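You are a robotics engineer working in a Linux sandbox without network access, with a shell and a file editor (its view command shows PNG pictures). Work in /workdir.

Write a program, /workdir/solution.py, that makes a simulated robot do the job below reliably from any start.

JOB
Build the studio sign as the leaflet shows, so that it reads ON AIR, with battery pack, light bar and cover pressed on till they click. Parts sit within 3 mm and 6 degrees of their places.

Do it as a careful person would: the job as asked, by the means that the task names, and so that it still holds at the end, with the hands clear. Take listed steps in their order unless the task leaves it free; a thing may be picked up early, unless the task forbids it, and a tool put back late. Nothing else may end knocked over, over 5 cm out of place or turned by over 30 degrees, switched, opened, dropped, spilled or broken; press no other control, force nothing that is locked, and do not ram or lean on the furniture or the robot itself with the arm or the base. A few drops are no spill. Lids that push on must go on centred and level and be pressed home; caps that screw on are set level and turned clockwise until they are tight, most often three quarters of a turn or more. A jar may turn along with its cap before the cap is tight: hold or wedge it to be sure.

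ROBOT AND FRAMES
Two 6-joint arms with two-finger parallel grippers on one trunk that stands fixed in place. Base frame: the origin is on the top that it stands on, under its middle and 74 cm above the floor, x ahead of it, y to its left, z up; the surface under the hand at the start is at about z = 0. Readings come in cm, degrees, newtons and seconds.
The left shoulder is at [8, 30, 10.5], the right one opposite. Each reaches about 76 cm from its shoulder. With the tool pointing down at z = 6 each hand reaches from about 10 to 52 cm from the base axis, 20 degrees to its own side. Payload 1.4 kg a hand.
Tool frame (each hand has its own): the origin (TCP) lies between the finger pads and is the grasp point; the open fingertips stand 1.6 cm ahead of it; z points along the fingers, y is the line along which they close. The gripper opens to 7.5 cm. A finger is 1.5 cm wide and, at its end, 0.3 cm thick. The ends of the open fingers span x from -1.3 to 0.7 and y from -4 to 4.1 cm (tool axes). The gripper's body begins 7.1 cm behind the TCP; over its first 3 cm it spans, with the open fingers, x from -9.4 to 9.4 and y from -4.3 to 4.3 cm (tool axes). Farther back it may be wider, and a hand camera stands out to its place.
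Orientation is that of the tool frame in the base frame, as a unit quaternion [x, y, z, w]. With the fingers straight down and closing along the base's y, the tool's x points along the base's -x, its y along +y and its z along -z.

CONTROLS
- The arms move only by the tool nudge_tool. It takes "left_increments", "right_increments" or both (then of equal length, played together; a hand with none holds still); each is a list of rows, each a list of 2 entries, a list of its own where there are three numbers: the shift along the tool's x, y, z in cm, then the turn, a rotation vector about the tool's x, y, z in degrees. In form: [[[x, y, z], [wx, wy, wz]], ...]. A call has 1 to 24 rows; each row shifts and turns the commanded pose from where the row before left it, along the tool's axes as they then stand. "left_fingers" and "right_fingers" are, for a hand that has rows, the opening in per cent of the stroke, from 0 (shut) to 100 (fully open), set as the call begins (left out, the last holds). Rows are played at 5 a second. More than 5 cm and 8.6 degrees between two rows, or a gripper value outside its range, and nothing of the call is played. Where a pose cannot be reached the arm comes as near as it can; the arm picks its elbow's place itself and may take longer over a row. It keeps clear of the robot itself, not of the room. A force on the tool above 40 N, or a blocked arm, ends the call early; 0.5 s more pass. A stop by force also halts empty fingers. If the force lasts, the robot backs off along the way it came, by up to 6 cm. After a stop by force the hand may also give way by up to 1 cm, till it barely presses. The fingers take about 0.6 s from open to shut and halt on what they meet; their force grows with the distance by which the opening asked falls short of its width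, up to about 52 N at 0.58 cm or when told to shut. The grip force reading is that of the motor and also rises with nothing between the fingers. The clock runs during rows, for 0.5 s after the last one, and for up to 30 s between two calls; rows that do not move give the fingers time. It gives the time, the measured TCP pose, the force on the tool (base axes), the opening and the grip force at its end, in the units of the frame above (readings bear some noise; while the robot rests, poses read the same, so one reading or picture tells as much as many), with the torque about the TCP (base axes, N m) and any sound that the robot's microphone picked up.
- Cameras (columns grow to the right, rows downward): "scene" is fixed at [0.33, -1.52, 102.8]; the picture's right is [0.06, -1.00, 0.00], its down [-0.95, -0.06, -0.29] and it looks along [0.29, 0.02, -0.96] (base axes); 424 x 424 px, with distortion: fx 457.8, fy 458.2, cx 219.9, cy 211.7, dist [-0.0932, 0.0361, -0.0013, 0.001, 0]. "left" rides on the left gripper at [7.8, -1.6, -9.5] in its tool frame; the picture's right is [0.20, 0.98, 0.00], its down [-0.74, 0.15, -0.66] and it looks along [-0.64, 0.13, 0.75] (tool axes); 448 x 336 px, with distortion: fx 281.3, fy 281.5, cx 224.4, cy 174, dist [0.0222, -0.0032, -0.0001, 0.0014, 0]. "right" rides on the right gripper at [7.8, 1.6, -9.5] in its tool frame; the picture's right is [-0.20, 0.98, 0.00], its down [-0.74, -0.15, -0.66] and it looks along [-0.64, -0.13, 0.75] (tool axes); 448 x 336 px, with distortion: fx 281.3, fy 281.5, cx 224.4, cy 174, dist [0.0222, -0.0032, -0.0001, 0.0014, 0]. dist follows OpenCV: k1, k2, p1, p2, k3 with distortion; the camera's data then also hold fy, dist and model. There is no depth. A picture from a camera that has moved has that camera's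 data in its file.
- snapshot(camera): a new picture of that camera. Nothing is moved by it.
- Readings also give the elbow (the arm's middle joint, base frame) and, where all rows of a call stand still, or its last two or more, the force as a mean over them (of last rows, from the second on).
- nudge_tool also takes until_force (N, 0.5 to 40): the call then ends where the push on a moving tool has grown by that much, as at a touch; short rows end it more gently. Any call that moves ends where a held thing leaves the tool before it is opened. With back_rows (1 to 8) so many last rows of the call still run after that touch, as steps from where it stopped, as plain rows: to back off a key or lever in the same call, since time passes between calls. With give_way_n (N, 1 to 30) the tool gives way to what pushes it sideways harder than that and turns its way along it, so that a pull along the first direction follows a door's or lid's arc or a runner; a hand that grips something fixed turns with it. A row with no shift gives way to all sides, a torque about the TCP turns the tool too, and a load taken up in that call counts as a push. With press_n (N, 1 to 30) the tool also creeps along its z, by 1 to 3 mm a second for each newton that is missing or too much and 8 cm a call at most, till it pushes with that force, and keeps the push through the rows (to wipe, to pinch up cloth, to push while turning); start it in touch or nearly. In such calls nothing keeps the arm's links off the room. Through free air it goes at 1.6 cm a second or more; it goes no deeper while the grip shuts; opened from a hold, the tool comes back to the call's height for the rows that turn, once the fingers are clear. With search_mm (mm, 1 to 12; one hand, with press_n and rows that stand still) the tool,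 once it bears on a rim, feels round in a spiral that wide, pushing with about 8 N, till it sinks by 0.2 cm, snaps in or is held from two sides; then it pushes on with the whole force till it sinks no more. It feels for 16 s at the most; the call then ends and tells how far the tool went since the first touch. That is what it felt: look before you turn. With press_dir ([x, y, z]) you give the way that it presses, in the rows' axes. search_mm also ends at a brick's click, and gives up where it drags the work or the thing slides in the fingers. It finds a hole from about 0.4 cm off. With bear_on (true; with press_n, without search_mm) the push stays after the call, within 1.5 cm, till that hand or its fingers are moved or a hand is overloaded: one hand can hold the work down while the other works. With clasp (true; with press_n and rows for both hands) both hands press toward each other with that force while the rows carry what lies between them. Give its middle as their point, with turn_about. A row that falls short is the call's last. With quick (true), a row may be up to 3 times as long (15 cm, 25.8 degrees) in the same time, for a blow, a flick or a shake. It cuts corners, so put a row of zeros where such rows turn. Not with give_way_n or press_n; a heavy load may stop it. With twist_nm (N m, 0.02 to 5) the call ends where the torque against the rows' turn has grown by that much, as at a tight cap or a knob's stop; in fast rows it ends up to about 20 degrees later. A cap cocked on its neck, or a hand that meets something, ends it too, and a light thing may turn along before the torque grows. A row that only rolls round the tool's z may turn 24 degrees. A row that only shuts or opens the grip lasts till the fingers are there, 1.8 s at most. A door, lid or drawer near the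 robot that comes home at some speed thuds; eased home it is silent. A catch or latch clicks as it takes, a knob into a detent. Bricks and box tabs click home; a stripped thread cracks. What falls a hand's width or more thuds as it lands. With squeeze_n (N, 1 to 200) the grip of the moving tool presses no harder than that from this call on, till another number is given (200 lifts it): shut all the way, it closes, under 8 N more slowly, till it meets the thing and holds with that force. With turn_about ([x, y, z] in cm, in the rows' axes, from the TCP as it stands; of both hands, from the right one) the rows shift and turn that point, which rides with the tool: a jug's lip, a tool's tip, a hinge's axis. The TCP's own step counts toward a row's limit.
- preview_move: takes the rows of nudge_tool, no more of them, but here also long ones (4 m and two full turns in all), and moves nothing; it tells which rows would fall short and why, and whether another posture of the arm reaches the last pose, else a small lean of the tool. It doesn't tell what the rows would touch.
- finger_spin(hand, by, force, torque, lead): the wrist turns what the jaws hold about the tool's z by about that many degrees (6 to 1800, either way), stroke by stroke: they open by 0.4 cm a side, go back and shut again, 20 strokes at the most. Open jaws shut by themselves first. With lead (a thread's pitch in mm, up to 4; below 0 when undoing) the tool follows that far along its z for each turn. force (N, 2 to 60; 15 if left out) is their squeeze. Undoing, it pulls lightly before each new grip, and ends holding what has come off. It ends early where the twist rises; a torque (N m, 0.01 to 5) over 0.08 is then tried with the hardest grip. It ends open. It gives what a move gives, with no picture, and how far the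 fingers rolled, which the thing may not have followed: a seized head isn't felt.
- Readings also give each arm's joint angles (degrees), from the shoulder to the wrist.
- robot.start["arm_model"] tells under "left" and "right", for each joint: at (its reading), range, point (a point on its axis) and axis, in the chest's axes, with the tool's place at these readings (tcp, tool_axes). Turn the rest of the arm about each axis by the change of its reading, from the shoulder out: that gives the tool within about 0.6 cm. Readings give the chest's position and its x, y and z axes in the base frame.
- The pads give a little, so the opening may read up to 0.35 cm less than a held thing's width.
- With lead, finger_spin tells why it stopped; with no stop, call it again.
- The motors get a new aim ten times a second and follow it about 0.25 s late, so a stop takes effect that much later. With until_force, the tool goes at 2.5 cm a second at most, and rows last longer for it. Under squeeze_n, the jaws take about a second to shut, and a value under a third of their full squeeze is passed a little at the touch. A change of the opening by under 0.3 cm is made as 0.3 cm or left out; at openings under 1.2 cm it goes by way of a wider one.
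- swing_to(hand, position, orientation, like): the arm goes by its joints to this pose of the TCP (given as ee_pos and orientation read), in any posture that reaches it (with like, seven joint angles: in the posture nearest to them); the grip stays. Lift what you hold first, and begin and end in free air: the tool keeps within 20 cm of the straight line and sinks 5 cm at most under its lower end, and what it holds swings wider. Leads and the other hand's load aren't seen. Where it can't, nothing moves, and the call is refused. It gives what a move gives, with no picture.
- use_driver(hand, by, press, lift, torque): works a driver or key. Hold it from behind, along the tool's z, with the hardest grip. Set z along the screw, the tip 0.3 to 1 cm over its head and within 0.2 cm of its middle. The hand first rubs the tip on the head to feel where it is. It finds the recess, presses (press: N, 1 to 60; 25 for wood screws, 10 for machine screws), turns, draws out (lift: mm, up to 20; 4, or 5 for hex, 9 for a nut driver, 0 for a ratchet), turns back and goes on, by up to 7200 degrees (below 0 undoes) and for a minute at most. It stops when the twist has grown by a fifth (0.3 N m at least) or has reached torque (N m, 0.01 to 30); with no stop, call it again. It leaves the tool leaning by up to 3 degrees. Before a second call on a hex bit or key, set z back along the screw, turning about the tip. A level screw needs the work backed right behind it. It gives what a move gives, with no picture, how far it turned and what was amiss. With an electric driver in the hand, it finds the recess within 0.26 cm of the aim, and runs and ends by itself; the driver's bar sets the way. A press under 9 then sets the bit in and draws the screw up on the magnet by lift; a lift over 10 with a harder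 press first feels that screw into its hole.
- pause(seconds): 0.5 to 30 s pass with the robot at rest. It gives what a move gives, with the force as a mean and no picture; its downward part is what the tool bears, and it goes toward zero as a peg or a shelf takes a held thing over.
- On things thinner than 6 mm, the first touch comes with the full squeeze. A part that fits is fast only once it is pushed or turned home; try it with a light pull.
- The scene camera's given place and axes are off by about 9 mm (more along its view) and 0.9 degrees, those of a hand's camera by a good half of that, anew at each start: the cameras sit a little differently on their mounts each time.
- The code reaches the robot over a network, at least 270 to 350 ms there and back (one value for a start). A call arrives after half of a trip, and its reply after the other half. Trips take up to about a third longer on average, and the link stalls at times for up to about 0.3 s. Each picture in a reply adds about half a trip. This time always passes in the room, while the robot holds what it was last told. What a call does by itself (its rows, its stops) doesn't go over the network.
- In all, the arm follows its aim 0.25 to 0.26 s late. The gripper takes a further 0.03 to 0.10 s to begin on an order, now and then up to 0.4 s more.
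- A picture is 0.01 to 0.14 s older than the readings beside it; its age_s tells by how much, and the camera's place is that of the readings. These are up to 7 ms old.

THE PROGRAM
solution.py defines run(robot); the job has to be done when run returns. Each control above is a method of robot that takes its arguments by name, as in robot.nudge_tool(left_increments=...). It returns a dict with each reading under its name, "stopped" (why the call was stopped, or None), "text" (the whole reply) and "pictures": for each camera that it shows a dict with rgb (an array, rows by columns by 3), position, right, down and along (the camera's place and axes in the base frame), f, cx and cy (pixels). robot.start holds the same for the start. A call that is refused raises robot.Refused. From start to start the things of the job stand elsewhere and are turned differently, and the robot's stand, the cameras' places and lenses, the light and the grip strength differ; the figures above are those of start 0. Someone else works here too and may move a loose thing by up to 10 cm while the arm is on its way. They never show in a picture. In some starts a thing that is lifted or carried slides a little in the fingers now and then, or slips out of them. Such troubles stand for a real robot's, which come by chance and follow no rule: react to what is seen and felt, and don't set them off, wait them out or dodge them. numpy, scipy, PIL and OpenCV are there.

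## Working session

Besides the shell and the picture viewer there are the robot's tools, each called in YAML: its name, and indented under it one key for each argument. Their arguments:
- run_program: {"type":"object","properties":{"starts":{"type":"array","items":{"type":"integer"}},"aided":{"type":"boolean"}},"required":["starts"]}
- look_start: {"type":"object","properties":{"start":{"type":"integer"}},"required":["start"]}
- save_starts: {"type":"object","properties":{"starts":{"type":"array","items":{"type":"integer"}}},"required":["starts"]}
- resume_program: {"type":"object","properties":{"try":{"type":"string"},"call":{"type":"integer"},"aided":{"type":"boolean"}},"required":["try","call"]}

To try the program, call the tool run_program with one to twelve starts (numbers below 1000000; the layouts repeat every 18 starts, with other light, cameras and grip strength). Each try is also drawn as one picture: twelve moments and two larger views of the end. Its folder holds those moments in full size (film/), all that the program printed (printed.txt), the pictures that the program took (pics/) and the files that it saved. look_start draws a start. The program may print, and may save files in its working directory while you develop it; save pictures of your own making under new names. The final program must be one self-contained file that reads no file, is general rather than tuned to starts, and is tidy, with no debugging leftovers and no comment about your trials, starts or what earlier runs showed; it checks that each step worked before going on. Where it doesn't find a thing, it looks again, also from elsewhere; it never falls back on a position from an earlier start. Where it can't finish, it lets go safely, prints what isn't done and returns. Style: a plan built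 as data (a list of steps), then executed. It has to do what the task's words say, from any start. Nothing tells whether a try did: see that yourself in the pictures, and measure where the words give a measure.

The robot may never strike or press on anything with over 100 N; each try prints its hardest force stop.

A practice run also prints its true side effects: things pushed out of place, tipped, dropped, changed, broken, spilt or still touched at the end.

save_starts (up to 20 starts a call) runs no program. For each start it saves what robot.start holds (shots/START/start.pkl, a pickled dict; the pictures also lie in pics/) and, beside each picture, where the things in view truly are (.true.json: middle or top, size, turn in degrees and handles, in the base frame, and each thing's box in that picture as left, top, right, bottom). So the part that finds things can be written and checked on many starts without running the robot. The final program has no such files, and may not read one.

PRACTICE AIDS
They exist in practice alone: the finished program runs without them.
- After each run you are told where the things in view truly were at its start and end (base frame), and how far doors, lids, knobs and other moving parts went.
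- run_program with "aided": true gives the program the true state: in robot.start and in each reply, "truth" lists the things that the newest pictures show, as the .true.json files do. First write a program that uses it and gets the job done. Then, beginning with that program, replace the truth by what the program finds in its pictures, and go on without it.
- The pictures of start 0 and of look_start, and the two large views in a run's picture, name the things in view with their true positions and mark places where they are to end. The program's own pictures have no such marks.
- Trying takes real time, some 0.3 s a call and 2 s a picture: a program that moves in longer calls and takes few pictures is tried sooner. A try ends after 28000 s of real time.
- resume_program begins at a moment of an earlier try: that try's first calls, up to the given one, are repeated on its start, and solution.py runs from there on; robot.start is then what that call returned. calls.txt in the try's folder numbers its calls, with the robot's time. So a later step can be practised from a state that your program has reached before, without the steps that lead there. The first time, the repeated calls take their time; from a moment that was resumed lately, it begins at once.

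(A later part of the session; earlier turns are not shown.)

```bash
cd /workdir && cat src/g_arm.py src/h_world.py src/i_eyes.py
```

```text
# ---------------------------------------------------------------- arms

class Trouble(Exception):
    """Something did not go as planned; the step may be tried again."""


BACKLASH = np.array([0.175, 0.1, 0.05, 0.07, 0.14, 0.05])


class Calibration:
    """A Kalman filter over where the robot stands on the site and how far each joint is off its reading.

    Its state: the stand (x, y, turn), then for each arm six lasting offsets and six that fade as the arm moves.
    """

    LASTING = {"left": slice(3, 9), "right": slice(15, 21)}
    FADING = {"left": slice(9, 15), "right": slice(21, 27)}
    WANDER, FADE_TRAVEL = 0.3, 35.0
    MODEL_ERROR = np.diag([0.01, 0.01, 0.01, 0.03, 0.03, 0.03]) ** 2

    def __init__(self, stand):
        self.stand = stand
        self.state = np.zeros(27)
        self.covariance = np.diag([1.5, 1.5, 1.0] + ([2.2] * 6 + [self.WANDER] * 6) * 2) ** 2

    def base(self):
        return shift(*self.state[:2], 0) @ pose(rot(Z, self.state[2])) @ self.stand

    def offsets(self, side):
        return self.state[self.LASTING[side]] + self.state[self.FADING[side]]

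    def forward(self, side, q):
        T, chain = forward(side, q + self.offsets(side))
        return self.base() @ T, apply(self.base(), chain)

    def inverse(self, side, T):
        return inverse(side, inv(self.base()) @ T) - self.offsets(side)

    def moved(self, side, change):
        keep = np.ones(27)
        keep[self.FADING[side]] = math.exp(-np.linalg.norm(change * JOINT_LEVER) / self.FADE_TRAVEL)
        self.state *= keep
        self.covariance = self.covariance * np.outer(keep, keep) + np.diag((1 - keep ** 2) * self.WANDER ** 2)
        self.covariance[self.FADING[side], self.FADING[side]] += np.diag(np.minimum(np.abs(change), BACKLASH) ** 2 / 4)

    def jacobian(self, side, q, pivot):
        """The hand's twist about pivot for a change of the state."""
        J = np.zeros((6, 27))
        J[:2, :2] = np.eye(2)
        J[:, 2] = np.append(np.radians(np.cross(Z, pivot - (*self.state[:2], 0))), Z)
        T = self.forward(side, np.vstack([q, q + 0.01 * np.eye(6)]))[0]
        J[:, self.LASTING[side]] = J[:, self.FADING[side]] = np.column_stack(
            [untwist(A @ inv(T[0]), pivot) for A in T[1:]]) / 0.01
        return J

    def uncertainty(self, side, q, pivot):
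        J = self.jacobian(side, q, pivot)
        return J @ self.covariance @ J.T + self.MODEL_ERROR

    def learn(self, side, q, pivot, H, g):
        """Takes in normal equations for the hand's twist about pivot."""
        J = self.jacobian(side, q, pivot)
        expected = H + H @ self.uncertainty(side, q, pivot) @ H + 1e-3 * np.eye(6)
        self.covariance = self.covariance * np.clip(g @ np.linalg.solve(expected, g) / 15, 1, 6)
        soften = np.linalg.inv(np.eye(6) + H @ self.MODEL_ERROR)
        self.covariance = np.linalg.inv(np.linalg.inv(self.covariance) + J.T @ soften @ H @ J)
        self.state += self.covariance @ J.T @ soften @ g


STILL = [[0, 0, 0], [0, 0, 0]]
JOINT_STIFFNESS = np.array([1.4, 1.4, 1.4, 0.175, 0.175, 0.175])
JOINT_JITTER = np.array([0.08, 0.25, 0.2, 0.14, 0.14, 0.14])


class Arm:
    """One arm. Its joints stick until the command leads them by a certain band, so every move adds that lead."""

    def __init__(self, robot, side, calibration):
        self.robot, self.side, self.calibration = robot, side, calibration
        self.mount = nominal_mount(side)
        self.part, self.hold, self.grasp, self.hitch = None, None, None, None
        self.clicked = False
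        self.lead, self.heading = np.zeros(6), np.zeros(6)
        self.q = np.delete(robot.start[side + "_joint angles"], 2)
        self.read(robot.start)

    def band(self):
        return np.array([0.36, max(0.5, 0.031 * wrist_radius(self.q)), 1.0, 0.74, 0.76, 0.68]) + BACKLASH

    def note(self, motors):
        """Takes in the motors' angles; the links follow them with some play."""
        q = np.clip(self.q, motors - BACKLASH, motors + BACKLASH)
        self.calibration.moved(self.side, q - self.q)
        self.lead = self.lead - (q - self.q)
        self.q = q

    def read(self, reply):
        self.reply = reply
        q = np.delete(reply[self.side + "_joint angles"], 2)
        T = pose(Rotation.from_quat(reply[self.side + "_orientation"]).as_matrix(), reply[self.side + "_ee_pos"])
        weight = np.array([4, 4, 4, 0.5, 0.5, 0.5])
        A = weight[:, None] * joint_jacobian(self.side, q)
        miss = weight * untwist(T @ inv(forward(self.side, q)[0]), T[:3, 3])
        self.note(q + np.linalg.solve(A.T @ A + np.eye(6), A.T @ miss))
        self.opening = reply[self.side + "_opening"]

    def pose(self):
        return self.calibration.forward(self.side, self.q)[0]

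    def joints(self, T):
        return self.calibration.inverse(self.side, T)

    def nudge(self, rows, opening=None, **options):
        if opening is not None:
            options[self.side + "_fingers"] = float(np.clip(100 * opening / STROKE, 0, 100))
        self.read(self.robot.nudge_tool(**{self.side + "_increments": rows}, **options))
        self.clicked = self.clicked or any(sound in str(self.reply.get("heard")) for sound in ("snap", "click"))
        if self.part is not None and ("left the tool" in (self.reply["stopped"] or "")
                                      or self.opening < self.grasp.width - min(0.8, 0.6 * self.grasp.width)):
            part, self.part = self.part, None
            part.lose(self.pose() @ self.hold)
            self.lead, self.heading = np.zeros(6), np.zeros(6)
            raise Trouble(f"the {part.name} slipped out of the {self.side} hand")
        return self.reply

    def command(self, aims, **options):
        """Plays rows that take the joints' command through the aims; tells whether all of them were played."""
        dense = [self.q + self.lead]
        for aim in aims:
            distance, angle = gap(*forward(self.side, np.array([dense[-1], aim]))[0])
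            dense += list(np.linspace(dense[-1], aim, 1 + max(1, math.ceil(max(distance / 4.7, angle / 8.2))))[1:])
        for batch in np.array_split(np.arange(1, len(dense)), math.ceil((len(dense) - 1) / 24)):
            T = forward(self.side, np.array(dense[batch[0] - 1:batch[-1] + 1]))[0]
            steps = [inv(A) @ B for A, B in zip(T, T[1:])]
            self.lead = self.lead + dense[batch[-1]] - dense[batch[0] - 1]
            reply = self.nudge([[S[:3, 3].tolist(), rotvec(S[:3, :3]).tolist()] for S in steps], **options)
            self.hitch = reply["stopped"] or ("out of reach" if "out of reach" in reply["text"] else None)
            if self.hitch:
                self.lead, self.heading = np.zeros(6), np.zeros(6)
                return False
        return True

    def follow(self, postures, rest=1, touching=False, **options):
        """Takes the joints through the postures. In free air, whatever lead remains is known to be the band."""
        aims, before, band = [], self.q, self.band()
        for q in postures:
            self.heading = np.where(np.abs(q - before) > 0.01, np.sign(q - before), self.heading)
            aims.append(q + self.heading * band)
            before = q
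        done = self.command(aims + aims[-1:] * rest, **options)
        if not touching:
            self.lead = self.heading * self.band()
        return done

    def sweep(self, corners, speed=3.2, **options):
        """Runs along a path in joint space, starting and ending gently."""
        line = np.vstack([self.q] + [joint_line(a, b, 0.5) for a, b in zip([self.q] + corners[1:], corners[1:])])
        T = forward(self.side, line)[0]
        cost = [max(d / speed, a / (2.1 * speed), 1e-6) for d, a in (gap(A, B) for A, B in zip(T, T[1:]))]
        clock = np.append(0, np.cumsum(cost))
        n = math.ceil(clock[-1] + 2.5)
        pace = np.minimum(np.minimum(np.arange(1, n + 1) / 2, np.arange(n, 0, -1) / 3.5), 1)
        ticks = np.cumsum(pace) / pace.sum() * clock[-1]
        return self.follow(np.column_stack([np.interp(ticks, clock, joint) for joint in line.T]), **options)

    def slide(self, *goals, step=0.7, **options):
        """Takes the tool along straight lines."""
        tools = [self.pose()]
        for goal in goals:
            distance, angle = gap(tools[-1], goal)
            n = max(1, math.ceil(max(distance / step, angle / (4 * step))))
            tools += [blend(tools[-1], goal, (i + 1) / n) for i in range(n)]
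        postures = self.joints(np.array(tools[1:]))
        if leeway(postures).min() < -2:
            raise Trouble("a straight move is out of reach")
        if not self.follow(postures, **options):
            raise Trouble(f"the {self.side} arm was stopped: {self.hitch}")

    def settle(self, goal, points, tolerance, tries=5):
        """Brings points (tool frame) to where the goal pose has them, moving as few joints as will do."""
        for attempt in range(tries + 1):
            T = self.calibration.forward(self.side, np.vstack([self.q, self.q + 0.01 * np.eye(6)]))[0]
            places = np.array([apply(A, points).ravel() for A in T])
            miss = apply(goal, points).ravel() - places[0]
            error = np.linalg.norm(miss.reshape(-1, 3), axis=1).max()
            if error < tolerance or attempt == tries:
                return error
            J = (places[1:] - places[0]).T / 0.01
            options = []
            for used in lattice(*[(0, 1)] * 6)[1:]:
                change = np.linalg.lstsq(J * used, miss, rcond=None)[0] * used
                jitter = JOINT_JITTER * used * np.where(change * self.heading > 0, 0.6, 1)
                options.append((((miss - J @ change) ** 2).sum() + ((J * jitter) ** 2).sum(), change))
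            self.follow([self.q + min(options, key=lambda option: option[0])[1]])

    def push(self, point, forces):
        """Bears on what the tool touches at a point (tool frame) with each of the forces (N) in turn."""
        here = apply(self.pose(), point)
        J = self.calibration.jacobian(self.side, self.q, here)[:, Calibration.LASTING[self.side]]
        yielding = np.linalg.solve(J, np.append(unit(np.sum(forces, 0)), (0, 0, 0)))
        self.heading = np.zeros(6)
        leads = np.degrees(np.array(forces) @ J[:3] / 100) / JOINT_STIFFNESS + np.clip(2 * yielding, -1, 1) * self.band()
        return self.command(np.clip(self.q + leads, JOINT_LOW - 2, JOINT_HIGH + 2))

    def relax(self):
        self.heading = np.zeros(6)
        self.command([self.q + self.lead / 2, self.q])

    def fingers(self, opening, **options):
        return self.nudge([STILL], opening, **options)

    def boxes(self, q=None):
        """The arm as obstacles."""
        T, chain = self.calibration.forward(self.side, self.q if q is None else q)
        return gripper_boxes(T, self.mount, self.opening) + link_boxes(chain)


# ---------------------------------------------------------------- the work space and travel through it

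FIXTURES = ([box((-BOARD_HALF[0], -BOARD_HALF[1], -1), (*BOARD_HALF, BOARD_TOP)),
             box((PLINTH_X - PLINTH_HALF[0], -PLINTH_HALF[1], 0), (PLINTH_X + PLINTH_HALF[0], PLINTH_HALF[1], PLINTH_TOP))]
            + [box((-0.76, -0.99, 0), (0.76, 0.99, POST_TOP), shift(PANEL_X, s * 11.81, 0)) for s in (-1, 1)]
            + [box((-0.34, -0.34, 0), (0.34, 0.34, PIN_TOP), shift(PANEL_X, s * PIN_Y, 0)) for s in (-1, 1)]
            + [box((-1.21, -2.31, 0), (1.21, 2.31, SOCKET_TOP), shift(x, y, 0)) for x, y in SOCKETS]
            + [box((x - 0.9, -19.6, 0), (x + 0.9, -17, 2.6)) for x in (-7.5, 7.5)]
            + [box((x - 0.6, -32.6, 0), (x + 0.6, -26.4, 1.4)) for x in (-9, 9)])
ROBOT_FIXTURES = ([box((-5.5, -5.5, 0), (5.5, 5.5, 1)), box((-4, -4, 0), (4, 4, 6)), box((-2.5, -2.5, 0), (2.5, 2.5, 120))]
                  + [box((2, y - 10.5, 0), (10, y + 10.5, 1)) for y in (-FOOT_Y, FOOT_Y)])
ABOVE_LOOSE_THINGS = 8.0


class World:
    """The arms, the parts and all that stands in the way, in the frame of the site."""

    def __init__(self, robot):
        self.calibration = Calibration(np.eye(4))
        self.arms = {side: Arm(robot, side, self.calibration) for side in SIDE}
        self.parts = {}
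        self.surroundings = []

    def other(self, arm):
        return self.arms["left" if arm.side == "right" else "right"]

    def standing(self, skip=()):
        """The parts whose places are known and that no hand holds."""
        held = [arm.part for arm in self.arms.values()]
        return [part for part in self.parts.values() if part.pose is not None and part not in held and part not in skip]

    def obstacles(self, skip=()):
        base = self.calibration.base()
        return (FIXTURES + self.surroundings + [(base @ T, half) for T, half in ROBOT_FIXTURES]
                + [(part.pose @ T, half) for part in self.standing(skip) for T, half in part.boxes])

    def rooted(self, arm):
        """What an arm leaves in the way even when it is parked, with the berth that the robot gives it."""
        return [(T, half + 1.2) for T, half in arm.boxes(PARKED)[7:10]]

    def balls(self, arm, postures, opening, load=None):
        """Centres and radii of the balls that fill the hand, its load (balls in the tool frame) and the arm."""
        T, chain = self.calibration.forward(arm.side, postures)
        hand = gripper_balls(arm.mount, opening)
        hand = hand if load is None else np.vstack([hand, load])
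        links, radii = link_balls(chain)
        centres = hand[:, :3] @ T[:, :3, :3].transpose(0, 2, 1) + T[:, None, :3, 3]
        return np.concatenate([centres, links], 1), np.append(hand[:, 3], radii), T

    def own_clearance(self, arm, centres, radii):
        """The gap between a hand and its own arm's foot and upper arm."""
        hand, upper = centres[:, :-11], centres[:, -11:-8]
        foot = apply(self.calibration.base(), [(FOOT_X, SIDE[arm.side] * FOOT_Y, z) for z in (3, 9)])
        own = np.concatenate([upper, np.broadcast_to(foot, (len(centres), 2, 3))], 1)
        return (np.linalg.norm(hand[:, :, None] - own[:, None], axis=3) - radii[:-11, None] - 6).min((1, 2))

    def room(self, arm, postures, opening, obstacles, load=None):
        centres, radii, _ = self.balls(arm, postures, opening, load)
        return np.minimum(clearance(centres, radii, obstacles, 6), self.own_clearance(arm, centres, radii))

    def margin(self, arm, q):
        spread = self.calibration.uncertainty(arm.side, q, self.calibration.forward(arm.side, q)[0][:3, 3])
        return 1.3 + 1.3 * math.sqrt(np.linalg.eigvalsh(spread[:3, :3])[-1])

    def load(self, arm):
        if arm.part is None:
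            return None
        return carried(arm.hold, arm.part.balls)

    def route(self, arm, goal):
        """A path that keeps its distance and, but for its ends, stays above the loose things; None if there is none."""
        other = self.other(arm)
        obstacles, load = self.obstacles() + other.boxes(), self.load(arm)
        if other.part is not None:
            obstacles += [(other.pose() @ other.hold @ T, half) for T, half in other.part.boxes]
        margin = self.margin(arm, goal)

        def measure(postures):
            centres, radii, T = self.balls(arm, postures, arm.opening, load)
            room = np.minimum(clearance(centres, radii, obstacles, margin + 0.1), self.own_clearance(arm, centres, radii))
            return room, (centres[..., 2] - radii).min(1), T[:, :3, 3]

        ends = np.array([arm.q, goal])
        end_room, end_low, end_place = measure(ends)

        def is_free(postures):
            room, low, place = measure(postures)
            away = np.linalg.norm((postures[:, None] - ends) * JOINT_LEVER, axis=2)
            aside = np.linalg.norm((place[:, None] - end_place)[..., :2], axis=2)
            return ((leeway(postures) >= min(2, leeway(ends).min() - 1))
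                    & (room >= np.minimum(margin, (end_room - 0.15 + 0.15 * away).min(1)))
                    & (low >= np.minimum(ABOVE_LOOSE_THINGS, (end_low - 1.5 + 0.7 * aside).min(1))))

        return find_path(arm.q, goal, is_free)

    def way(self, arm, goal, make_way=True):
        """A path to a posture, or None; the other arm makes way if it must and may."""
        if leeway(goal) < -2:
            return None
        other = self.other(arm)
        may_move = make_way and np.abs(other.q - PARKED).max() > 5
        centres, radii, _ = self.balls(arm, goal[None], arm.opening, self.load(arm))
        crowded = may_move and clearance(centres, radii, other.boxes(), table=-math.inf)[0] < 4
        path = None if crowded else self.route(arm, goal)
        if path is None and may_move:
            self.travel(other, PARKED, False)
            path = self.route(arm, goal)
        return path

    def go_along(self, arm, path):
        if not arm.sweep(path, 3.4 if arm.part is None else 2.6):
            raise Trouble(f"the {arm.side} arm was stopped on its way: {arm.hitch}")

    def travel(self, arm, goal, make_way=True):
        path = self.way(arm, goal, make_way)
        if path is None:
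            raise Trouble(f"no free way for the {arm.side} arm")
        self.go_along(arm, path)


PARKED = np.array([-80.0, -18, 96, 78, 90, 0])


# ---------------------------------------------------------------- looking

def corners(obstacle):
    T, half = obstacle
    return apply(T, lattice(*[(-h, h) for h in half]))


def blueness(rgb):
    r, g, b = np.moveaxis(rgb, -1, 0)
    return np.clip((np.minimum(b - r, 2 * (g - r)) / (r + g + b + 10) - 0.03) / 0.04, -1, 1)


def find_board(view):
    """The board's pose in the frame of the view, from its colour; None if nothing like it is seen."""
    xs, ys = np.arange(-5, 80, 0.5), np.arange(-85, 85, 0.5)
    pixels = view.project(lattice(xs, ys, [BOARD_TOP])).reshape(len(xs), len(ys), 2)
    top_view = (view.lookup(blueness(view.rgb), pixels) * view.lookup(view.free, pixels)).astype(np.float32)
    best = (1500, None)
    for turn in range(-20, 21, 2):
        local = lattice(np.arange(-22, 22.1, 0.5), np.arange(-42, 42.1, 0.5), [0]) @ rot(Z, turn)
        beyond = (np.abs(local[:, :2]) - BOARD_HALF).max(1)
        plinth = (np.abs(local[:, :2] - (PLINTH_X, 0)) < PLINTH_HALF).all(1)
        template = np.where(plinth, -1, np.where(beyond < 0, 1, -1.0 * (beyond < 3))).reshape(89, 169)
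        match = cv2.matchTemplate(top_view, template.astype(np.float32), cv2.TM_CCORR)
        i, j = np.unravel_index(match.argmax(), match.shape)
        if match[i, j] > best[0]:
            best = (match[i, j], pose(rot(Z, turn), (xs[i] + 22, ys[j] + 42, 0)))
    return best[1]


def tool_orientations():
    return np.array([rot(Z, turn) @ rot(Y, pitch) @ rot(X, roll) @ DOWN
                     for turn in range(0, 360, 15) for pitch in range(-42, 43, 12) for roll in range(-40, 41, 20)])


ORIENTATIONS = tool_orientations()
SURPRISE = np.diag([0.2, 0.2, 0.2, 0.25, 0.25, 0.25]) ** 2


class Eyes:
    """Takes pictures, ties them to the site and finds places to look from."""

    def __init__(self, robot, world):
        self.robot, self.world = robot, world
        self.scene_pose = None

    def occluders(self, skip=()):
        return [(SITE, np.eye(4))] + [(part.shape, part.pose) for part in self.world.standing(skip)] + [
            (arm.part.shape, arm.pose() @ arm.hold) for arm in self.world.arms.values()
            if arm.part is not None and arm.part not in skip]

    def hide_arms(self, view, arms, grow):
        for arm in arms:
            boxes = arm.boxes()
            hulls = [apply(arm.pose(), hull) for hull in finger_hulls(arm.opening)]
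            view.free = view.free & ~cover(view, hulls + [corners(b) for b in boxes[:4] + boxes[7:]], grow)

    def find_site(self):
        """Finds the board in the scene picture, and from it where the robot stands."""
        view = View(self.robot.snapshot(camera="scene")["pictures"]["scene"])
        self.hide_arms(view, self.world.arms.values(), 4)
        board = find_board(view)
        if board is None:
            raise Trouble("the work board is not to be seen")
        given = view.T
        view.T = inv(board) @ given
        for spread in ([1, 1, 0.7, 0.7, 0.7, 1.5], [0.3, 0.3, 0.7, 0.7, 0.7, 0.4]):
            motion, _, _, fit = match_edges(edge_samples([view], SITE, np.eye(4)), np.zeros(3), np.diag(spread) ** 2)
            view.T = inv(motion) @ view.T
        if fit.mean() < 0.3:
            raise Trouble("the work board is not clearly seen")
        self.scene_pose = view.T
        board = given @ inv(view.T)
        ray = board[:3, 3] - given[:3, 3]
        middle = given[:3, 3] - ray * given[2, 3] / ray[2]
        self.world.calibration.stand = inv(pose(rot(Z, rotvec(board[:3, :3])[2]), middle))
        return view

    def scene(self):
        view = View(self.robot.snapshot(camera="scene")["pictures"]["scene"])
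        view.T = self.scene_pose
        self.hide_arms(view, self.world.arms.values(), 2)
        return view

    def calibrate_mount(self, arm):
        shots = []
        for opening in (4.5, 2.0, STROKE):
            arm.fingers(opening)
            shots.append((View(self.robot.snapshot(camera=arm.side)["pictures"][arm.side]), arm.opening))
        arm.mount, fit = fit_mount(arm.side, shots)
        return fit

    def look(self, arm):
        """A picture of the arm's camera, placed by the edges of the site, which also calibrates the arm."""
        view = View(self.robot.snapshot(camera=arm.side)["pictures"][arm.side])
        arm.note(inverse(arm.side, view.T @ inv(nominal_mount(arm.side))))
        view.arm = arm
        view.T = arm.pose() @ arm.mount
        view.free = view.frame & ~gripper_mask(view, arm.mount, arm.opening)
        self.hide_arms(view, [self.world.other(arm)], 2)
        calibration, pivot, predicted = self.world.calibration, arm.pose()[:3, 3], view.T
        spread = calibration.uncertainty(arm.side, arm.q, pivot) + SURPRISE
        samples = edge_samples([view], SITE, np.eye(4), self.occluders()[1:])
        view.fit = 0
        if len(samples[0][1]) >= 20:
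            motion = match_edges(samples, pivot, spread)[0]
            view.T = inv(motion) @ predicted
            _, points, tangents = edge_samples([view], SITE, np.eye(4), self.occluders()[1:])[0]
            fit = edge_evidence(view, points, tangents, 2, pivot)[2]
            view.T = predicted
            axis = np.abs(tangents).argmax(1)
            sound = np.array([fit[axis == k].sum() > 3 + 0.33 * (axis == k).sum() for k in range(3)])[axis]
            if sound.sum() >= max(15, len(sound) / 2):
                _, H, g, _ = fit_motion([(view, points[sound], tangents[sound])], pivot, spread, (2, 2), motion)
                calibration.learn(arm.side, arm.q, pivot, H, -g)
                view.T, view.fit = arm.pose() @ arm.mount, fit.mean()
        return view

    def fit_part(self, part, place, views, covariance):
        """The pose near place that best suits the views, and how well it does (0 to 1)."""
        pivot, others = apply(place, part.middle), self.occluders([part])
        samples = edge_samples(views, part.shape, place, others)
        if sum(len(points) for _, points, _ in samples) < 12:
            return place, 0
        motion = match_edges(samples, pivot, covariance)[0]
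        samples = [(view, apply(inv(motion), points), tangents @ motion[:3, :3])
                   for view, points, tangents in edge_samples(views, part.shape, motion @ place, others)]
        motion, _, _, fit = fit_motion(samples, pivot, covariance, (2, 2), motion)
        return motion @ place, fit.mean() if len(fit) >= 12 else 0

    def measure_held(self, arm, views, slack):
        """Corrects where the part sits in the hand; slack is how far (cm) it may have slid between the pads."""
        tool = arm.pose()
        lever = apply(arm.hold, arm.part.middle) - (0, 0, 0.5)
        spread = np.diag([slack, 0.04, slack, 0.5, 1 + 8 * slack, 0.5]) ** 2
        J = np.kron(np.eye(2), tool[:3, :3]) @ np.block([[np.eye(3), np.radians(np.cross(np.eye(3), lever)).T],
                                                         [np.zeros((3, 3)), np.eye(3)]])
        place, fit = self.fit_part(arm.part, tool @ arm.hold, views, J @ spread @ J.T)
        if fit > 0.3:
            arm.hold = inv(tool) @ place
        return fit

    def in_sight(self, eye, points, skip=(), screens=()):
        """The share of the points that nothing known hides from the eye."""
        hidden = screened(list(screens) + self.world.surroundings, points, eye)
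        for shape, T in self.occluders(skip):
            hidden |= shape.hides(T, points, eye)
        return 1 - hidden.mean()

    def vantages(self, arms, points, distance, dislike, skip=(), keep_clear=()):
        """Arms and postures that show the points, the best first; dislike rates lines of sight (unit vectors, n by 3)."""
        target = np.mean(points, 0)
        options = []
        for arm in arms:
            cameras = ORIENTATIONS @ arm.mount[:3, :3]
            for scale, row in lattice((1, 1.25, 1.6, 2.1), (-0.18, -0.38)):
                sight = cameras @ unit((0, row, 1))
                T = np.tile(np.eye(4), (len(sight), 1, 1))
                T[:, :3, :3] = ORIENTATIONS
                T[:, :3, 3] = target - scale * distance * sight - ORIENTATIONS @ arm.mount[:3, 3]
                q = arm.joints(T)
                cost = (dislike(sight) + 2.5 * math.log(scale) + np.linalg.norm((q - arm.q) * JOINT_LEVER, axis=1) / 80)
                usable = (leeway(q) > 3) & (T[:, 2, 3] > ABOVE_LOOSE_THINGS + 1.6)
                options += [(c, arm, posture) for c, posture in zip(cost[usable], q[usable])]
        options.sort(key=lambda option: option[0])
        obstacles = self.world.obstacles() + list(keep_clear)
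        found = []
        for cost, arm, q in options[:500]:
            if len(found) >= 8 and cost >= found[7][0]:
                break
            centres, radii, T = self.world.balls(arm, q[None], arm.opening)
            if ((centres[0, :, 2] - radii).min() < ABOVE_LOOSE_THINGS
                    or self.world.room(arm, q[None], arm.opening, obstacles)[0] < self.world.margin(arm, q) + 0.3):
                continue
            camera = T[0] @ arm.mount
            local = apply(inv(camera), points)
            u, v = local[:, 0] / local[:, 2], local[:, 1] / local[:, 2]
            framed = (np.abs(u) < 0.72) & (v > -0.56) & ((v < -0.06) | (np.abs(u) < 0.15) & (v < 0.3))
            cost += 4 * (1 - framed.mean()) + 6 * (1 - self.in_sight(camera[:3, 3], points, skip, keep_clear))
            found = sorted(found + [(cost, arm, q)], key=lambda option: option[0])
        return [(arm, q) for _, arm, q in found]

    def go_to_see(self, arms, points, distance, dislike, skip=(), keep_clear=()):
        """Takes one of the arms to where it sees the points well; None if none can get there."""
        tried = []
        for arm, q in self.vantages(arms, points, distance, dislike, skip, keep_clear):
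            if len(tried) < 4 and all(other is not arm or np.abs(q - before).max() > 20 for other, before in tried):
                tried.append((arm, q))
                path = self.world.way(arm, q, not keep_clear)
                if path:
                    self.world.go_along(arm, path)
                    return arm
        return None
```

```bash
cd /workdir && cat src/j_plan.py src/l_skills.py
```

```text
# ---------------------------------------------------------------- choosing hands and grasps

LIFT, RELEASE_GAP = 3.0, 1.0
APPROACH_GAP = 2.4
PICK_STYLES = ((APPROACH_GAP, 0, 0), (1.3, 0, 1.5), (1.3, 6, 5), (1.3, -6, 5), (1.1, 12, 10), (1.1, -12, 10))
MEETING_TURNS = Rotation.random(1500, random_state=1).as_matrix()
MEETING_PLACES = lattice((24, 31), (-9, 0, 9), (21, 28))


def stand_off(part, grasp):
    """How far the hand goes back from a grasp until its fingertips are well clear of the part."""
    return apply(inv(grasp.T), part.shape.corners)[:, 2].min().clip(-4.5, 0) * -1 + 3.6


class Option:
    """One way of doing a move, with its cost."""

    def __init__(self, cost, arm, grasp, **details):
        self.cost, self.arm, self.grasp = cost, arm, grasp
        self.__dict__.update(details)


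def cheapest(options):
    return min(options, key=lambda option: option.cost, default=None)


class Planner:
    """Works out which hand takes a part, how, and whether it must be set down or handed over on its way."""

    def __init__(self, world):
        self.world = world
        self.rooted = None

    def strain(self, arm, tools):
        """A cost for each run of tool poses (..., k, 4, 4); infinite where one is out of reach."""
        spare = leeway(arm.joints(tools)).min(-1)
        return np.where(spare > 2, 12 / np.maximum(spare, 2), np.inf)

    def tightness(self, arm, tools, opening, obstacles):
        """A cost for poses that lead away from a part, the first of them at the part; infinite where one collides."""
        centres, radii, _ = self.world.balls(arm, arm.joints(tools), opening)
        radii = radii + 0.4 * (radii > 1.5)
        obstacles = obstacles + self.rooted[self.world.other(arm).side]
        room = np.minimum(clearance(centres, radii, obstacles, 2), self.world.own_clearance(arm, centres, radii))
        return math.inf if room.min() < 0.1 or room[-1] < 0.4 else 1.2 / (room[1:].min() + 0.15)

    def ways_in(self, part, grasp, place, lean=np.eye(4)):
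        back = stand_off(part, grasp)
        return np.array([place @ grasp.T @ lean @ shift(0, 0, -d) for d in (0, 1, (1 + back) / 2, back)])

    def pick(self, arm, part, grasp, place, obstacles, styles=PICK_STYLES):
        """The grasp as an option, with a narrower opening or a sideways lean if the room calls for it."""
        if (place @ grasp.T)[2, 2] > -0.3:
            return None
        best = None
        for extra, angle, penalty in styles:
            if best and grasp.cost + penalty > best.cost:
                break
            opening = min(STROKE, grasp.width + extra)
            lean = turn_at(rot(X, angle), FINGERTIP) @ shift(0, 0, -opening / 2 * math.sin(math.radians(abs(angle))))
            tools = self.ways_in(part, grasp, place, lean)
            cost = grasp.cost + penalty + self.strain(arm, np.vstack([tools, [shift(0, 0, LIFT) @ tools[0]]]))
            if np.isfinite(cost):
                cost += self.tightness(arm, tools, opening, obstacles)
            if cost < (best.cost if best else math.inf):
                best = Option(cost, arm, grasp, opening=opening, lean=lean)
        return best

    def put(self, arm, part, grasp, place, rise, obstacles):
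        """The cost of lowering the part onto a place from rise above it, letting go and drawing back."""
        down = np.array([shift(0, 0, h) @ place @ grasp.T for h in (0, 1, rise / 2, rise)])
        away = self.ways_in(part, grasp, place)
        cost = grasp.cost + self.strain(arm, np.vstack([down, away]))
        for tools, opening in ((away, grasp.width + RELEASE_GAP), (down, grasp.width)):
            if np.isfinite(cost):
                cost += self.tightness(arm, tools, opening, obstacles) / 2
        return cost

    def survey(self):
        self.rooted = {side: self.world.rooted(arm) for side, arm in self.world.arms.items()}

    def picks(self, part, place):
        self.survey()
        obstacles = self.world.obstacles([part])
        found = [self.pick(arm, part, grasp, place, obstacles) for arm in self.world.arms.values() for grasp in part.grasps]
        return [option for option in found if option]

    def seatings(self, part, holds=None):
        obstacles = self.world.obstacles([part])
        holds = holds or [(arm, grasp) for arm in self.world.arms.values() for grasp in part.grasps]
        found = [cheapest(Option(self.put(arm, part, grasp, seat, part.depth + 2, obstacles) + 1.5 * grasp.cost,
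                                 arm, grasp, seat=seat) for seat in part.seats)
                 for arm, grasp in holds if grasp.T[2, 2] < -0.3]
        return [option for option in found if np.isfinite(option.cost)]

    def spots(self, part, attitude):
        """Free places on the board or the table for the part, turned about the vertical from an attitude."""
        resting = pose(attitude) @ shift(-part.middle)
        resting[2, 3] -= apply(resting, part.shape.corners)[:, 2].min()
        reach = np.linalg.norm(apply(resting, part.shape.corners)[:, :2], axis=1).max()
        points = lattice(np.arange(-24, 12, 2.5), np.arange(-32, 33, 2.5))
        beyond = (np.abs(points) - BOARD_HALF).max(1)
        points = np.column_stack([points, np.where(beyond < 0, BOARD_TOP, 0)])[np.abs(beyond) > min(reach, 3.5) + 0.7]
        turns = np.array([pose(rot(Z, turn)) for turn in range(0, 360, 20)])
        places = np.array([shift(point) @ turns for point in points]).reshape(-1, 4, 4)
        feeler = np.unique(np.round(apply(resting, part.balls[:, :3]) * (1, 1, 0) / 1.5) * 1.5, axis=0) + (0, 0, 2.4)
        centres = feeler @ places[:, :3, :3].transpose(0, 2, 1) + places[:, None, :3, 3]
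        obstacles = [b for b in self.world.obstacles([part]) if b is not FIXTURES[0]]
        return places[clearance(centres, np.full(len(feeler), 2.3), obstacles) > 0] @ resting

    def relay(self, part, firsts, lasts, attitude=np.eye(3)):
        """The best of the first holds for setting the part down so that one of the last holds can take it up."""
        places, obstacles = self.spots(part, attitude), self.world.obstacles([part])
        firsts, lasts = [sorted((o for o in options if attitude[2] @ o.grasp.T[:3, 2] < -0.3), key=lambda o: o.cost)[:14]
                         for options in (firsts, lasts)]
        if not (len(places) and firsts and lasts):
            return None
        tables = [np.array([o.cost + self.strain(o.arm, (places @ o.grasp.T @ shift(0, 0, -2))[:, None]) for o in options])
                  for options in (firsts, lasts)]
        hope = tables[0].min(0) + tables[1].min(0)
        best = None
        for k in np.argsort(hope)[:60]:
            if not hope[k] < (best.cost - 1.5 if best else math.inf):
                break
            first = cheapest(Option(firsts[i].cost + self.put(firsts[i].arm, part, firsts[i].grasp, places[k], LIFT, obstacles),
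                                    firsts[i].arm, firsts[i].grasp) for i in np.argsort(tables[0][:, k])[:3])
            onward = [(lasts[i].cost, self.pick(lasts[i].arm, part, lasts[i].grasp, places[k], obstacles, PICK_STYLES[:1]))
                      for i in np.argsort(tables[1][:, k])[:3]]
            cost = first.cost + min([c + option.cost for c, option in onward if option], default=math.inf)
            if cost < (best.cost if best else math.inf):
                best = Option(cost, first.arm, first.grasp, move="set down", place=places[k])
        return best

    def hand_gap(self, part, giver, taker):
        """The least gap between two hands on one part, while the one comes and the other leaves."""
        def hand(option, extra, back):
            return carried(option.grasp.T @ shift(0, 0, -back), gripper_balls(option.arm.mount, option.grasp.width + extra))

        holding, taking = hand(giver, 0, 0), hand(taker, 0, 0)
        return min([ball_gap(holding, hand(taker, APPROACH_GAP, back)) for back in (0, 2.5)]
                   + [ball_gap(taking, hand(giver, RELEASE_GAP, back)) for back in (0, 2.5)])

    def meeting(self, part, giver, taker, places, hope, obstacles):
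        """The first of the places where both arms are clear of each other and of the room."""
        for k in np.argsort(hope)[:25]:
            if np.isinf(hope[k]):
                break
            tools = [self.ways_in(part, o.grasp, places[k])[[0, -1]] for o in (giver, taker)]
            if np.isinf(self.strain(giver.arm, tools[0]) + self.strain(taker.arm, tools[1])):
                continue
            postures = [o.arm.joints(T) for o, T in zip((giver, taker), tools)]
            links = [link_boxes(self.world.calibration.forward(o.arm.side, q[0])[1]) for o, q in zip((giver, taker), postures)]
            if all(self.world.room(o.arm, q, o.grasp.width + 2, obstacles + other).min() > 2.5
                   for o, q, other in zip((giver, taker), postures, links[::-1])):
                return k
        return None

    def hand_over(self, part, givers, takers):
        """The best pair of holds, and a place in the air where the part can go from the one to the other."""
        places = np.tile(np.eye(4), (len(MEETING_PLACES), len(MEETING_TURNS), 1, 1))
        places[..., :3, :3] = MEETING_TURNS
        places[..., :3, 3] = MEETING_PLACES[:, None] - MEETING_TURNS @ part.middle
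        places = (self.world.calibration.base() @ places).reshape(-1, 4, 4)
        obstacles, tables, best = self.world.obstacles([part]), {}, None

        def table(option):
            if option not in tables:
                tools = places @ option.grasp.T
                tables[option] = self.strain(option.arm, tools[:, None]) + 2 * (1 + tools[:, 2, 2]) ** 2
            return tables[option]

        pairs = sorted(((a.cost + b.cost, a, b) for a in givers for b in takers if a.arm is not b.arm), key=lambda p: p[0])
        for cost, giver, taker in pairs[:1500]:
            if best and cost + 3 > best.cost:
                break
            between = self.hand_gap(part, giver, taker)
            if between > 0.5:
                hope = table(giver) + table(taker)
                cost += 2 / between
                if cost + hope.min() < (best.cost if best else math.inf):
                    k = self.meeting(part, giver, taker, places, hope, obstacles)
                    if k is not None and cost + hope[k] < (best.cost if best else math.inf):
                        best = Option(cost + hope[k], giver.arm, giver.grasp, move="hand over", place=places[k], taker=taker)
        return best

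    def onward_holds(self, part, seatings):
        """All holds from which one more transfer should lead to a hold for seating."""
        found = []
        for arm in self.world.arms.values():
            takers = sorted((s for s in seatings if s.arm is not arm), key=lambda s: s.cost)[:6]
            for grasp in part.grasps:
                option = Option(grasp.cost + 4, arm, grasp)
                hand = carried(grasp.T, gripper_balls(arm.mount, grasp.width + RELEASE_GAP))
                if (grasp.T[2, 2] < -0.6 and (hand[:, 2] - hand[:, 3]).min() > 0.2
                        or any(self.hand_gap(part, option, taker) > 0.6 for taker in takers)):
                    found.append(option)
        return found

    def next_move(self, part, holds):
        """Of the holds that the part may be in, the best, with what to do next: seat, set down or hand over."""
        self.survey()
        seatings = self.seatings(part)
        options = [Option(hold.cost + s.cost, s.arm, s.grasp, move="seat", seat=s.seat) for hold in holds
                   for s in ([s for s in seatings if (s.arm, s.grasp) == (hold.arm, hold.grasp)]
                             if hold.grasp in part.grasps else self.seatings(part, [(hold.arm, hold.grasp)]))]

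        def consider(search, effort, lasts, *more):
            if holds and lasts and (cheapest(holds).cost + cheapest(lasts).cost + effort + 2
                                    < min([option.cost for option in options], default=math.inf)):
                option = search(part, holds, lasts, *more)
                if option:
                    option.cost += effort
                    options.append(option)

        consider(self.relay, 4, seatings)
        consider(self.hand_over, 3, seatings)
        if not options:
            onward = self.onward_holds(part, seatings)
            sides = [np.eye(3)] + [rot(axis, angle) for axis in (X, Y) for angle in (-90, 90)]
            consider(self.relay, 4, onward, max(sides, key=lambda R: R[2] @ part.pose[2, :3]))
            consider(self.hand_over, 3, onward)
        if not options:
            raise Trouble(f"no way to take the {part.name} to its place")
        return cheapest(options)


# ---------------------------------------------------------------- handling the parts

TIPS = np.array([(-0.15, -1, 1.6), (-0.15, 1, 1.6), (0, 0, -1.0)])
RESTING_SPREAD = np.diag([0.5, 0.5, 0.15, 0.7, 0.7, 3]) ** 2


def underside(part):
    return part.shape.corners[::2]


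class Hands:
    """Picks parts up, passes them on and puts them down."""

    def __init__(self, world, eyes, planner):
        self.world, self.eyes, self.planner = world, eyes, planner

    def held(self, arm):
        """The present hold as an option for the planner."""
        grasp = copy.copy(arm.grasp)
        grasp.T = inv(arm.hold)
        return Option(0, arm, grasp)

    def watcher(self, arm, place):
        """Takes the other hand to where it sees the held part come down on a place; None if it cannot get there."""
        part, other = arm.part, self.world.other(arm)
        other.fingers(STROKE)
        keep_clear = [b for h in (0, part.depth + 3) for b in arm.boxes(arm.joints(shift(0, 0, h) @ place @ inv(arm.hold)))]
        low = apply(shift(0, 0, part.depth + 0.5) @ place, underside(part))
        points = np.vstack([low, (low + low.mean(0)) / 2, low + (0, 0, part.shape.high[2] / 2)])
        return self.eyes.go_to_see([other], points, 14 + part.shape.high[0],
                                   lambda sight: 10 * (np.abs(sight @ place[:3, 1]) - 0.7) ** 2 + 10 * (sight[:, 2] + 0.55) ** 2,
                                   [part], keep_clear)

    def check_hold(self, arm, slack, watcher=None):
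        """Looks how the part sits in the hand."""
        views = [self.eyes.look(eye) for eye in (arm, watcher) if eye]
        if arm.part.tall:
            views = views[1:]
        h0=arm.hold
        fit = self.eyes.measure_held(arm, views, slack)
        if fit < 0.45:
            fit = self.eyes.measure_held(arm, views, 1.2)
        print('  hold', ' '.join('%.2f'%v.fit for v in views), 'fit %.2f'%fit, untwist(arm.hold@inv(h0),h0[:3,3]), 'truth', truth_off(self.eyes.robot, arm.part, arm.pose()@arm.hold))

    def close_on(self, arm, part, grasp, place):
        """Shuts the fingers on the part; the pads centre it, the rest of its pose stays as it was."""
        arm.fingers(0)
        if not -0.45 < arm.opening - grasp.width < 0.2:
            arm.fingers(min(STROKE, max(arm.opening, grasp.width) + RELEASE_GAP))
            return False
        off = untwist(inv(grasp.T) @ inv(place) @ arm.pose(), FINGERTIP)
        print('  closed', grasp.width, arm.opening, off)
        arm.part, arm.grasp = part, grasp
        arm.hold = inv(grasp.T @ twist(off * (1, 0, 1, 0, 1, 0), FINGERTIP))
        return True

    def pick_up(self, part, option):
        arm, grasp = option.arm, option.grasp
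        arm.fingers(option.opening)
        self.world.travel(arm, arm.joints(self.planner.ways_in(part, grasp, part.pose, option.lean)[-1]))
        for attempt in range(3):
            place, fit = self.eyes.fit_part(part, part.pose, [self.eyes.look(arm)], RESTING_SPREAD)
            if attempt == 0: print('  pick fit %.2f' % fit, untwist(place @ inv(part.pose), apply(place, part.middle)))
            if fit < 0.3:
                part.lose(part.pose)
                raise Trouble(f"the {part.name} is not where it was")
            part.pose = place
            tools = self.planner.ways_in(part, grasp, place, option.lean)
            miss = apply(inv(tools[-1]) @ arm.pose(), FINGERTIP) - FINGERTIP
            if np.linalg.norm(miss[:2]) < 0.35:
                break
            arm.slide(tools[-1])
        arm.slide(tools[1])
        arm.slide(tools[0], step=0.35)
        arm.settle(tools[0], TIPS, 0.15, 2)
        if not self.close_on(arm, part, grasp, place):
            arm.slide(tools[-1])
            part.lose(part.pose)
            raise Trouble(f"the fingers missed the {part.name}")
        arm.slide(shift(0, 0, LIFT) @ arm.pose(), step=0.5)

    def let_go(self, arm):
        part, grasp = arm.part, self.held(arm).grasp
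        part.pose = arm.pose() @ arm.hold
        arm.part = None
        arm.fingers(min(STROKE, grasp.width + RELEASE_GAP))
        arm.slide(arm.pose() @ shift(0, 0, -stand_off(part, grasp)), step=0.5)

    def set_down(self, arm, place):
        part = arm.part
        self.world.travel(arm, arm.joints(shift(0, 0, LIFT) @ place @ inv(arm.hold)))
        self.check_hold(arm, 0.4)
        arm.slide(shift(0, 0, 0.8) @ place @ inv(arm.hold))
        arm.slide(shift(0, 0, -0.2) @ place @ inv(arm.hold), step=0.2, touching=True)
        print('  down', untwist(arm.pose() @ arm.hold @ inv(place), place[:3, 3]))
        self.let_go(arm)

    def hand_over(self, giver, place, option):
        part, taker = giver.part, option.arm
        taker.fingers(min(STROKE, option.grasp.width + APPROACH_GAP))
        self.world.travel(giver, giver.joints(place @ inv(giver.hold)))
        self.check_hold(giver, 0.4)
        place = giver.pose() @ giver.hold
        self.world.travel(taker, taker.joints(self.planner.ways_in(part, option.grasp, place)[-1]), False)
        for attempt in range(3):
            view = self.eyes.look(taker)
            place, fit = self.eyes.fit_part(part, giver.pose() @ giver.hold, [view], np.diag([0.4, 0.4, 0.4, 1, 1, 1]) ** 2)
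            print('  hand-over fit %.2f' % fit, untwist(place @ inv(giver.pose() @ giver.hold), apply(place, part.middle)))
            tools = self.planner.ways_in(part, option.grasp, place)
            miss = apply(inv(tools[-1]) @ taker.pose(), FINGERTIP) - FINGERTIP
            if np.linalg.norm(miss[:2]) < 0.35:
                break
            taker.slide(tools[-1])
        taker.slide(tools[1])
        taker.slide(tools[0], step=0.35)
        taker.settle(tools[0], TIPS, 0.15, 2)
        if not self.close_on(taker, part, option.grasp, place):
            taker.slide(tools[-1])
            raise Trouble(f"the fingers missed the {part.name}")
        self.let_go(giver)

    def bring(self, part):
        """Takes the part, by as many transfers as it needs, into a hand that can seat it."""
        for transfer in range(6):
            arm = next((arm for arm in self.world.arms.values() if arm.part is part), None)
            if arm is None:
                self.eyes.locate(part)
                picks = self.planner.picks(part, part.pose)
                move = self.planner.next_move(part, picks)
                self.pick_up(part, next(p for p in picks if (p.arm, p.grasp) == (move.arm, move.grasp)))
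                continue
            move = self.planner.next_move(part, [self.held(arm)])
            print(part.name, arm.side, move.move, round(move.cost, 1), arm.grasp.T[:3, 2], arm.reply['t'])
            if move.move == "seat":
                return arm, move.seat
            if move.move == "set down":
                self.set_down(arm, move.place)
            else:
                self.hand_over(arm, move.place, move.taker)
        raise Trouble(f"the {part.name} could not be brought to its place")
```

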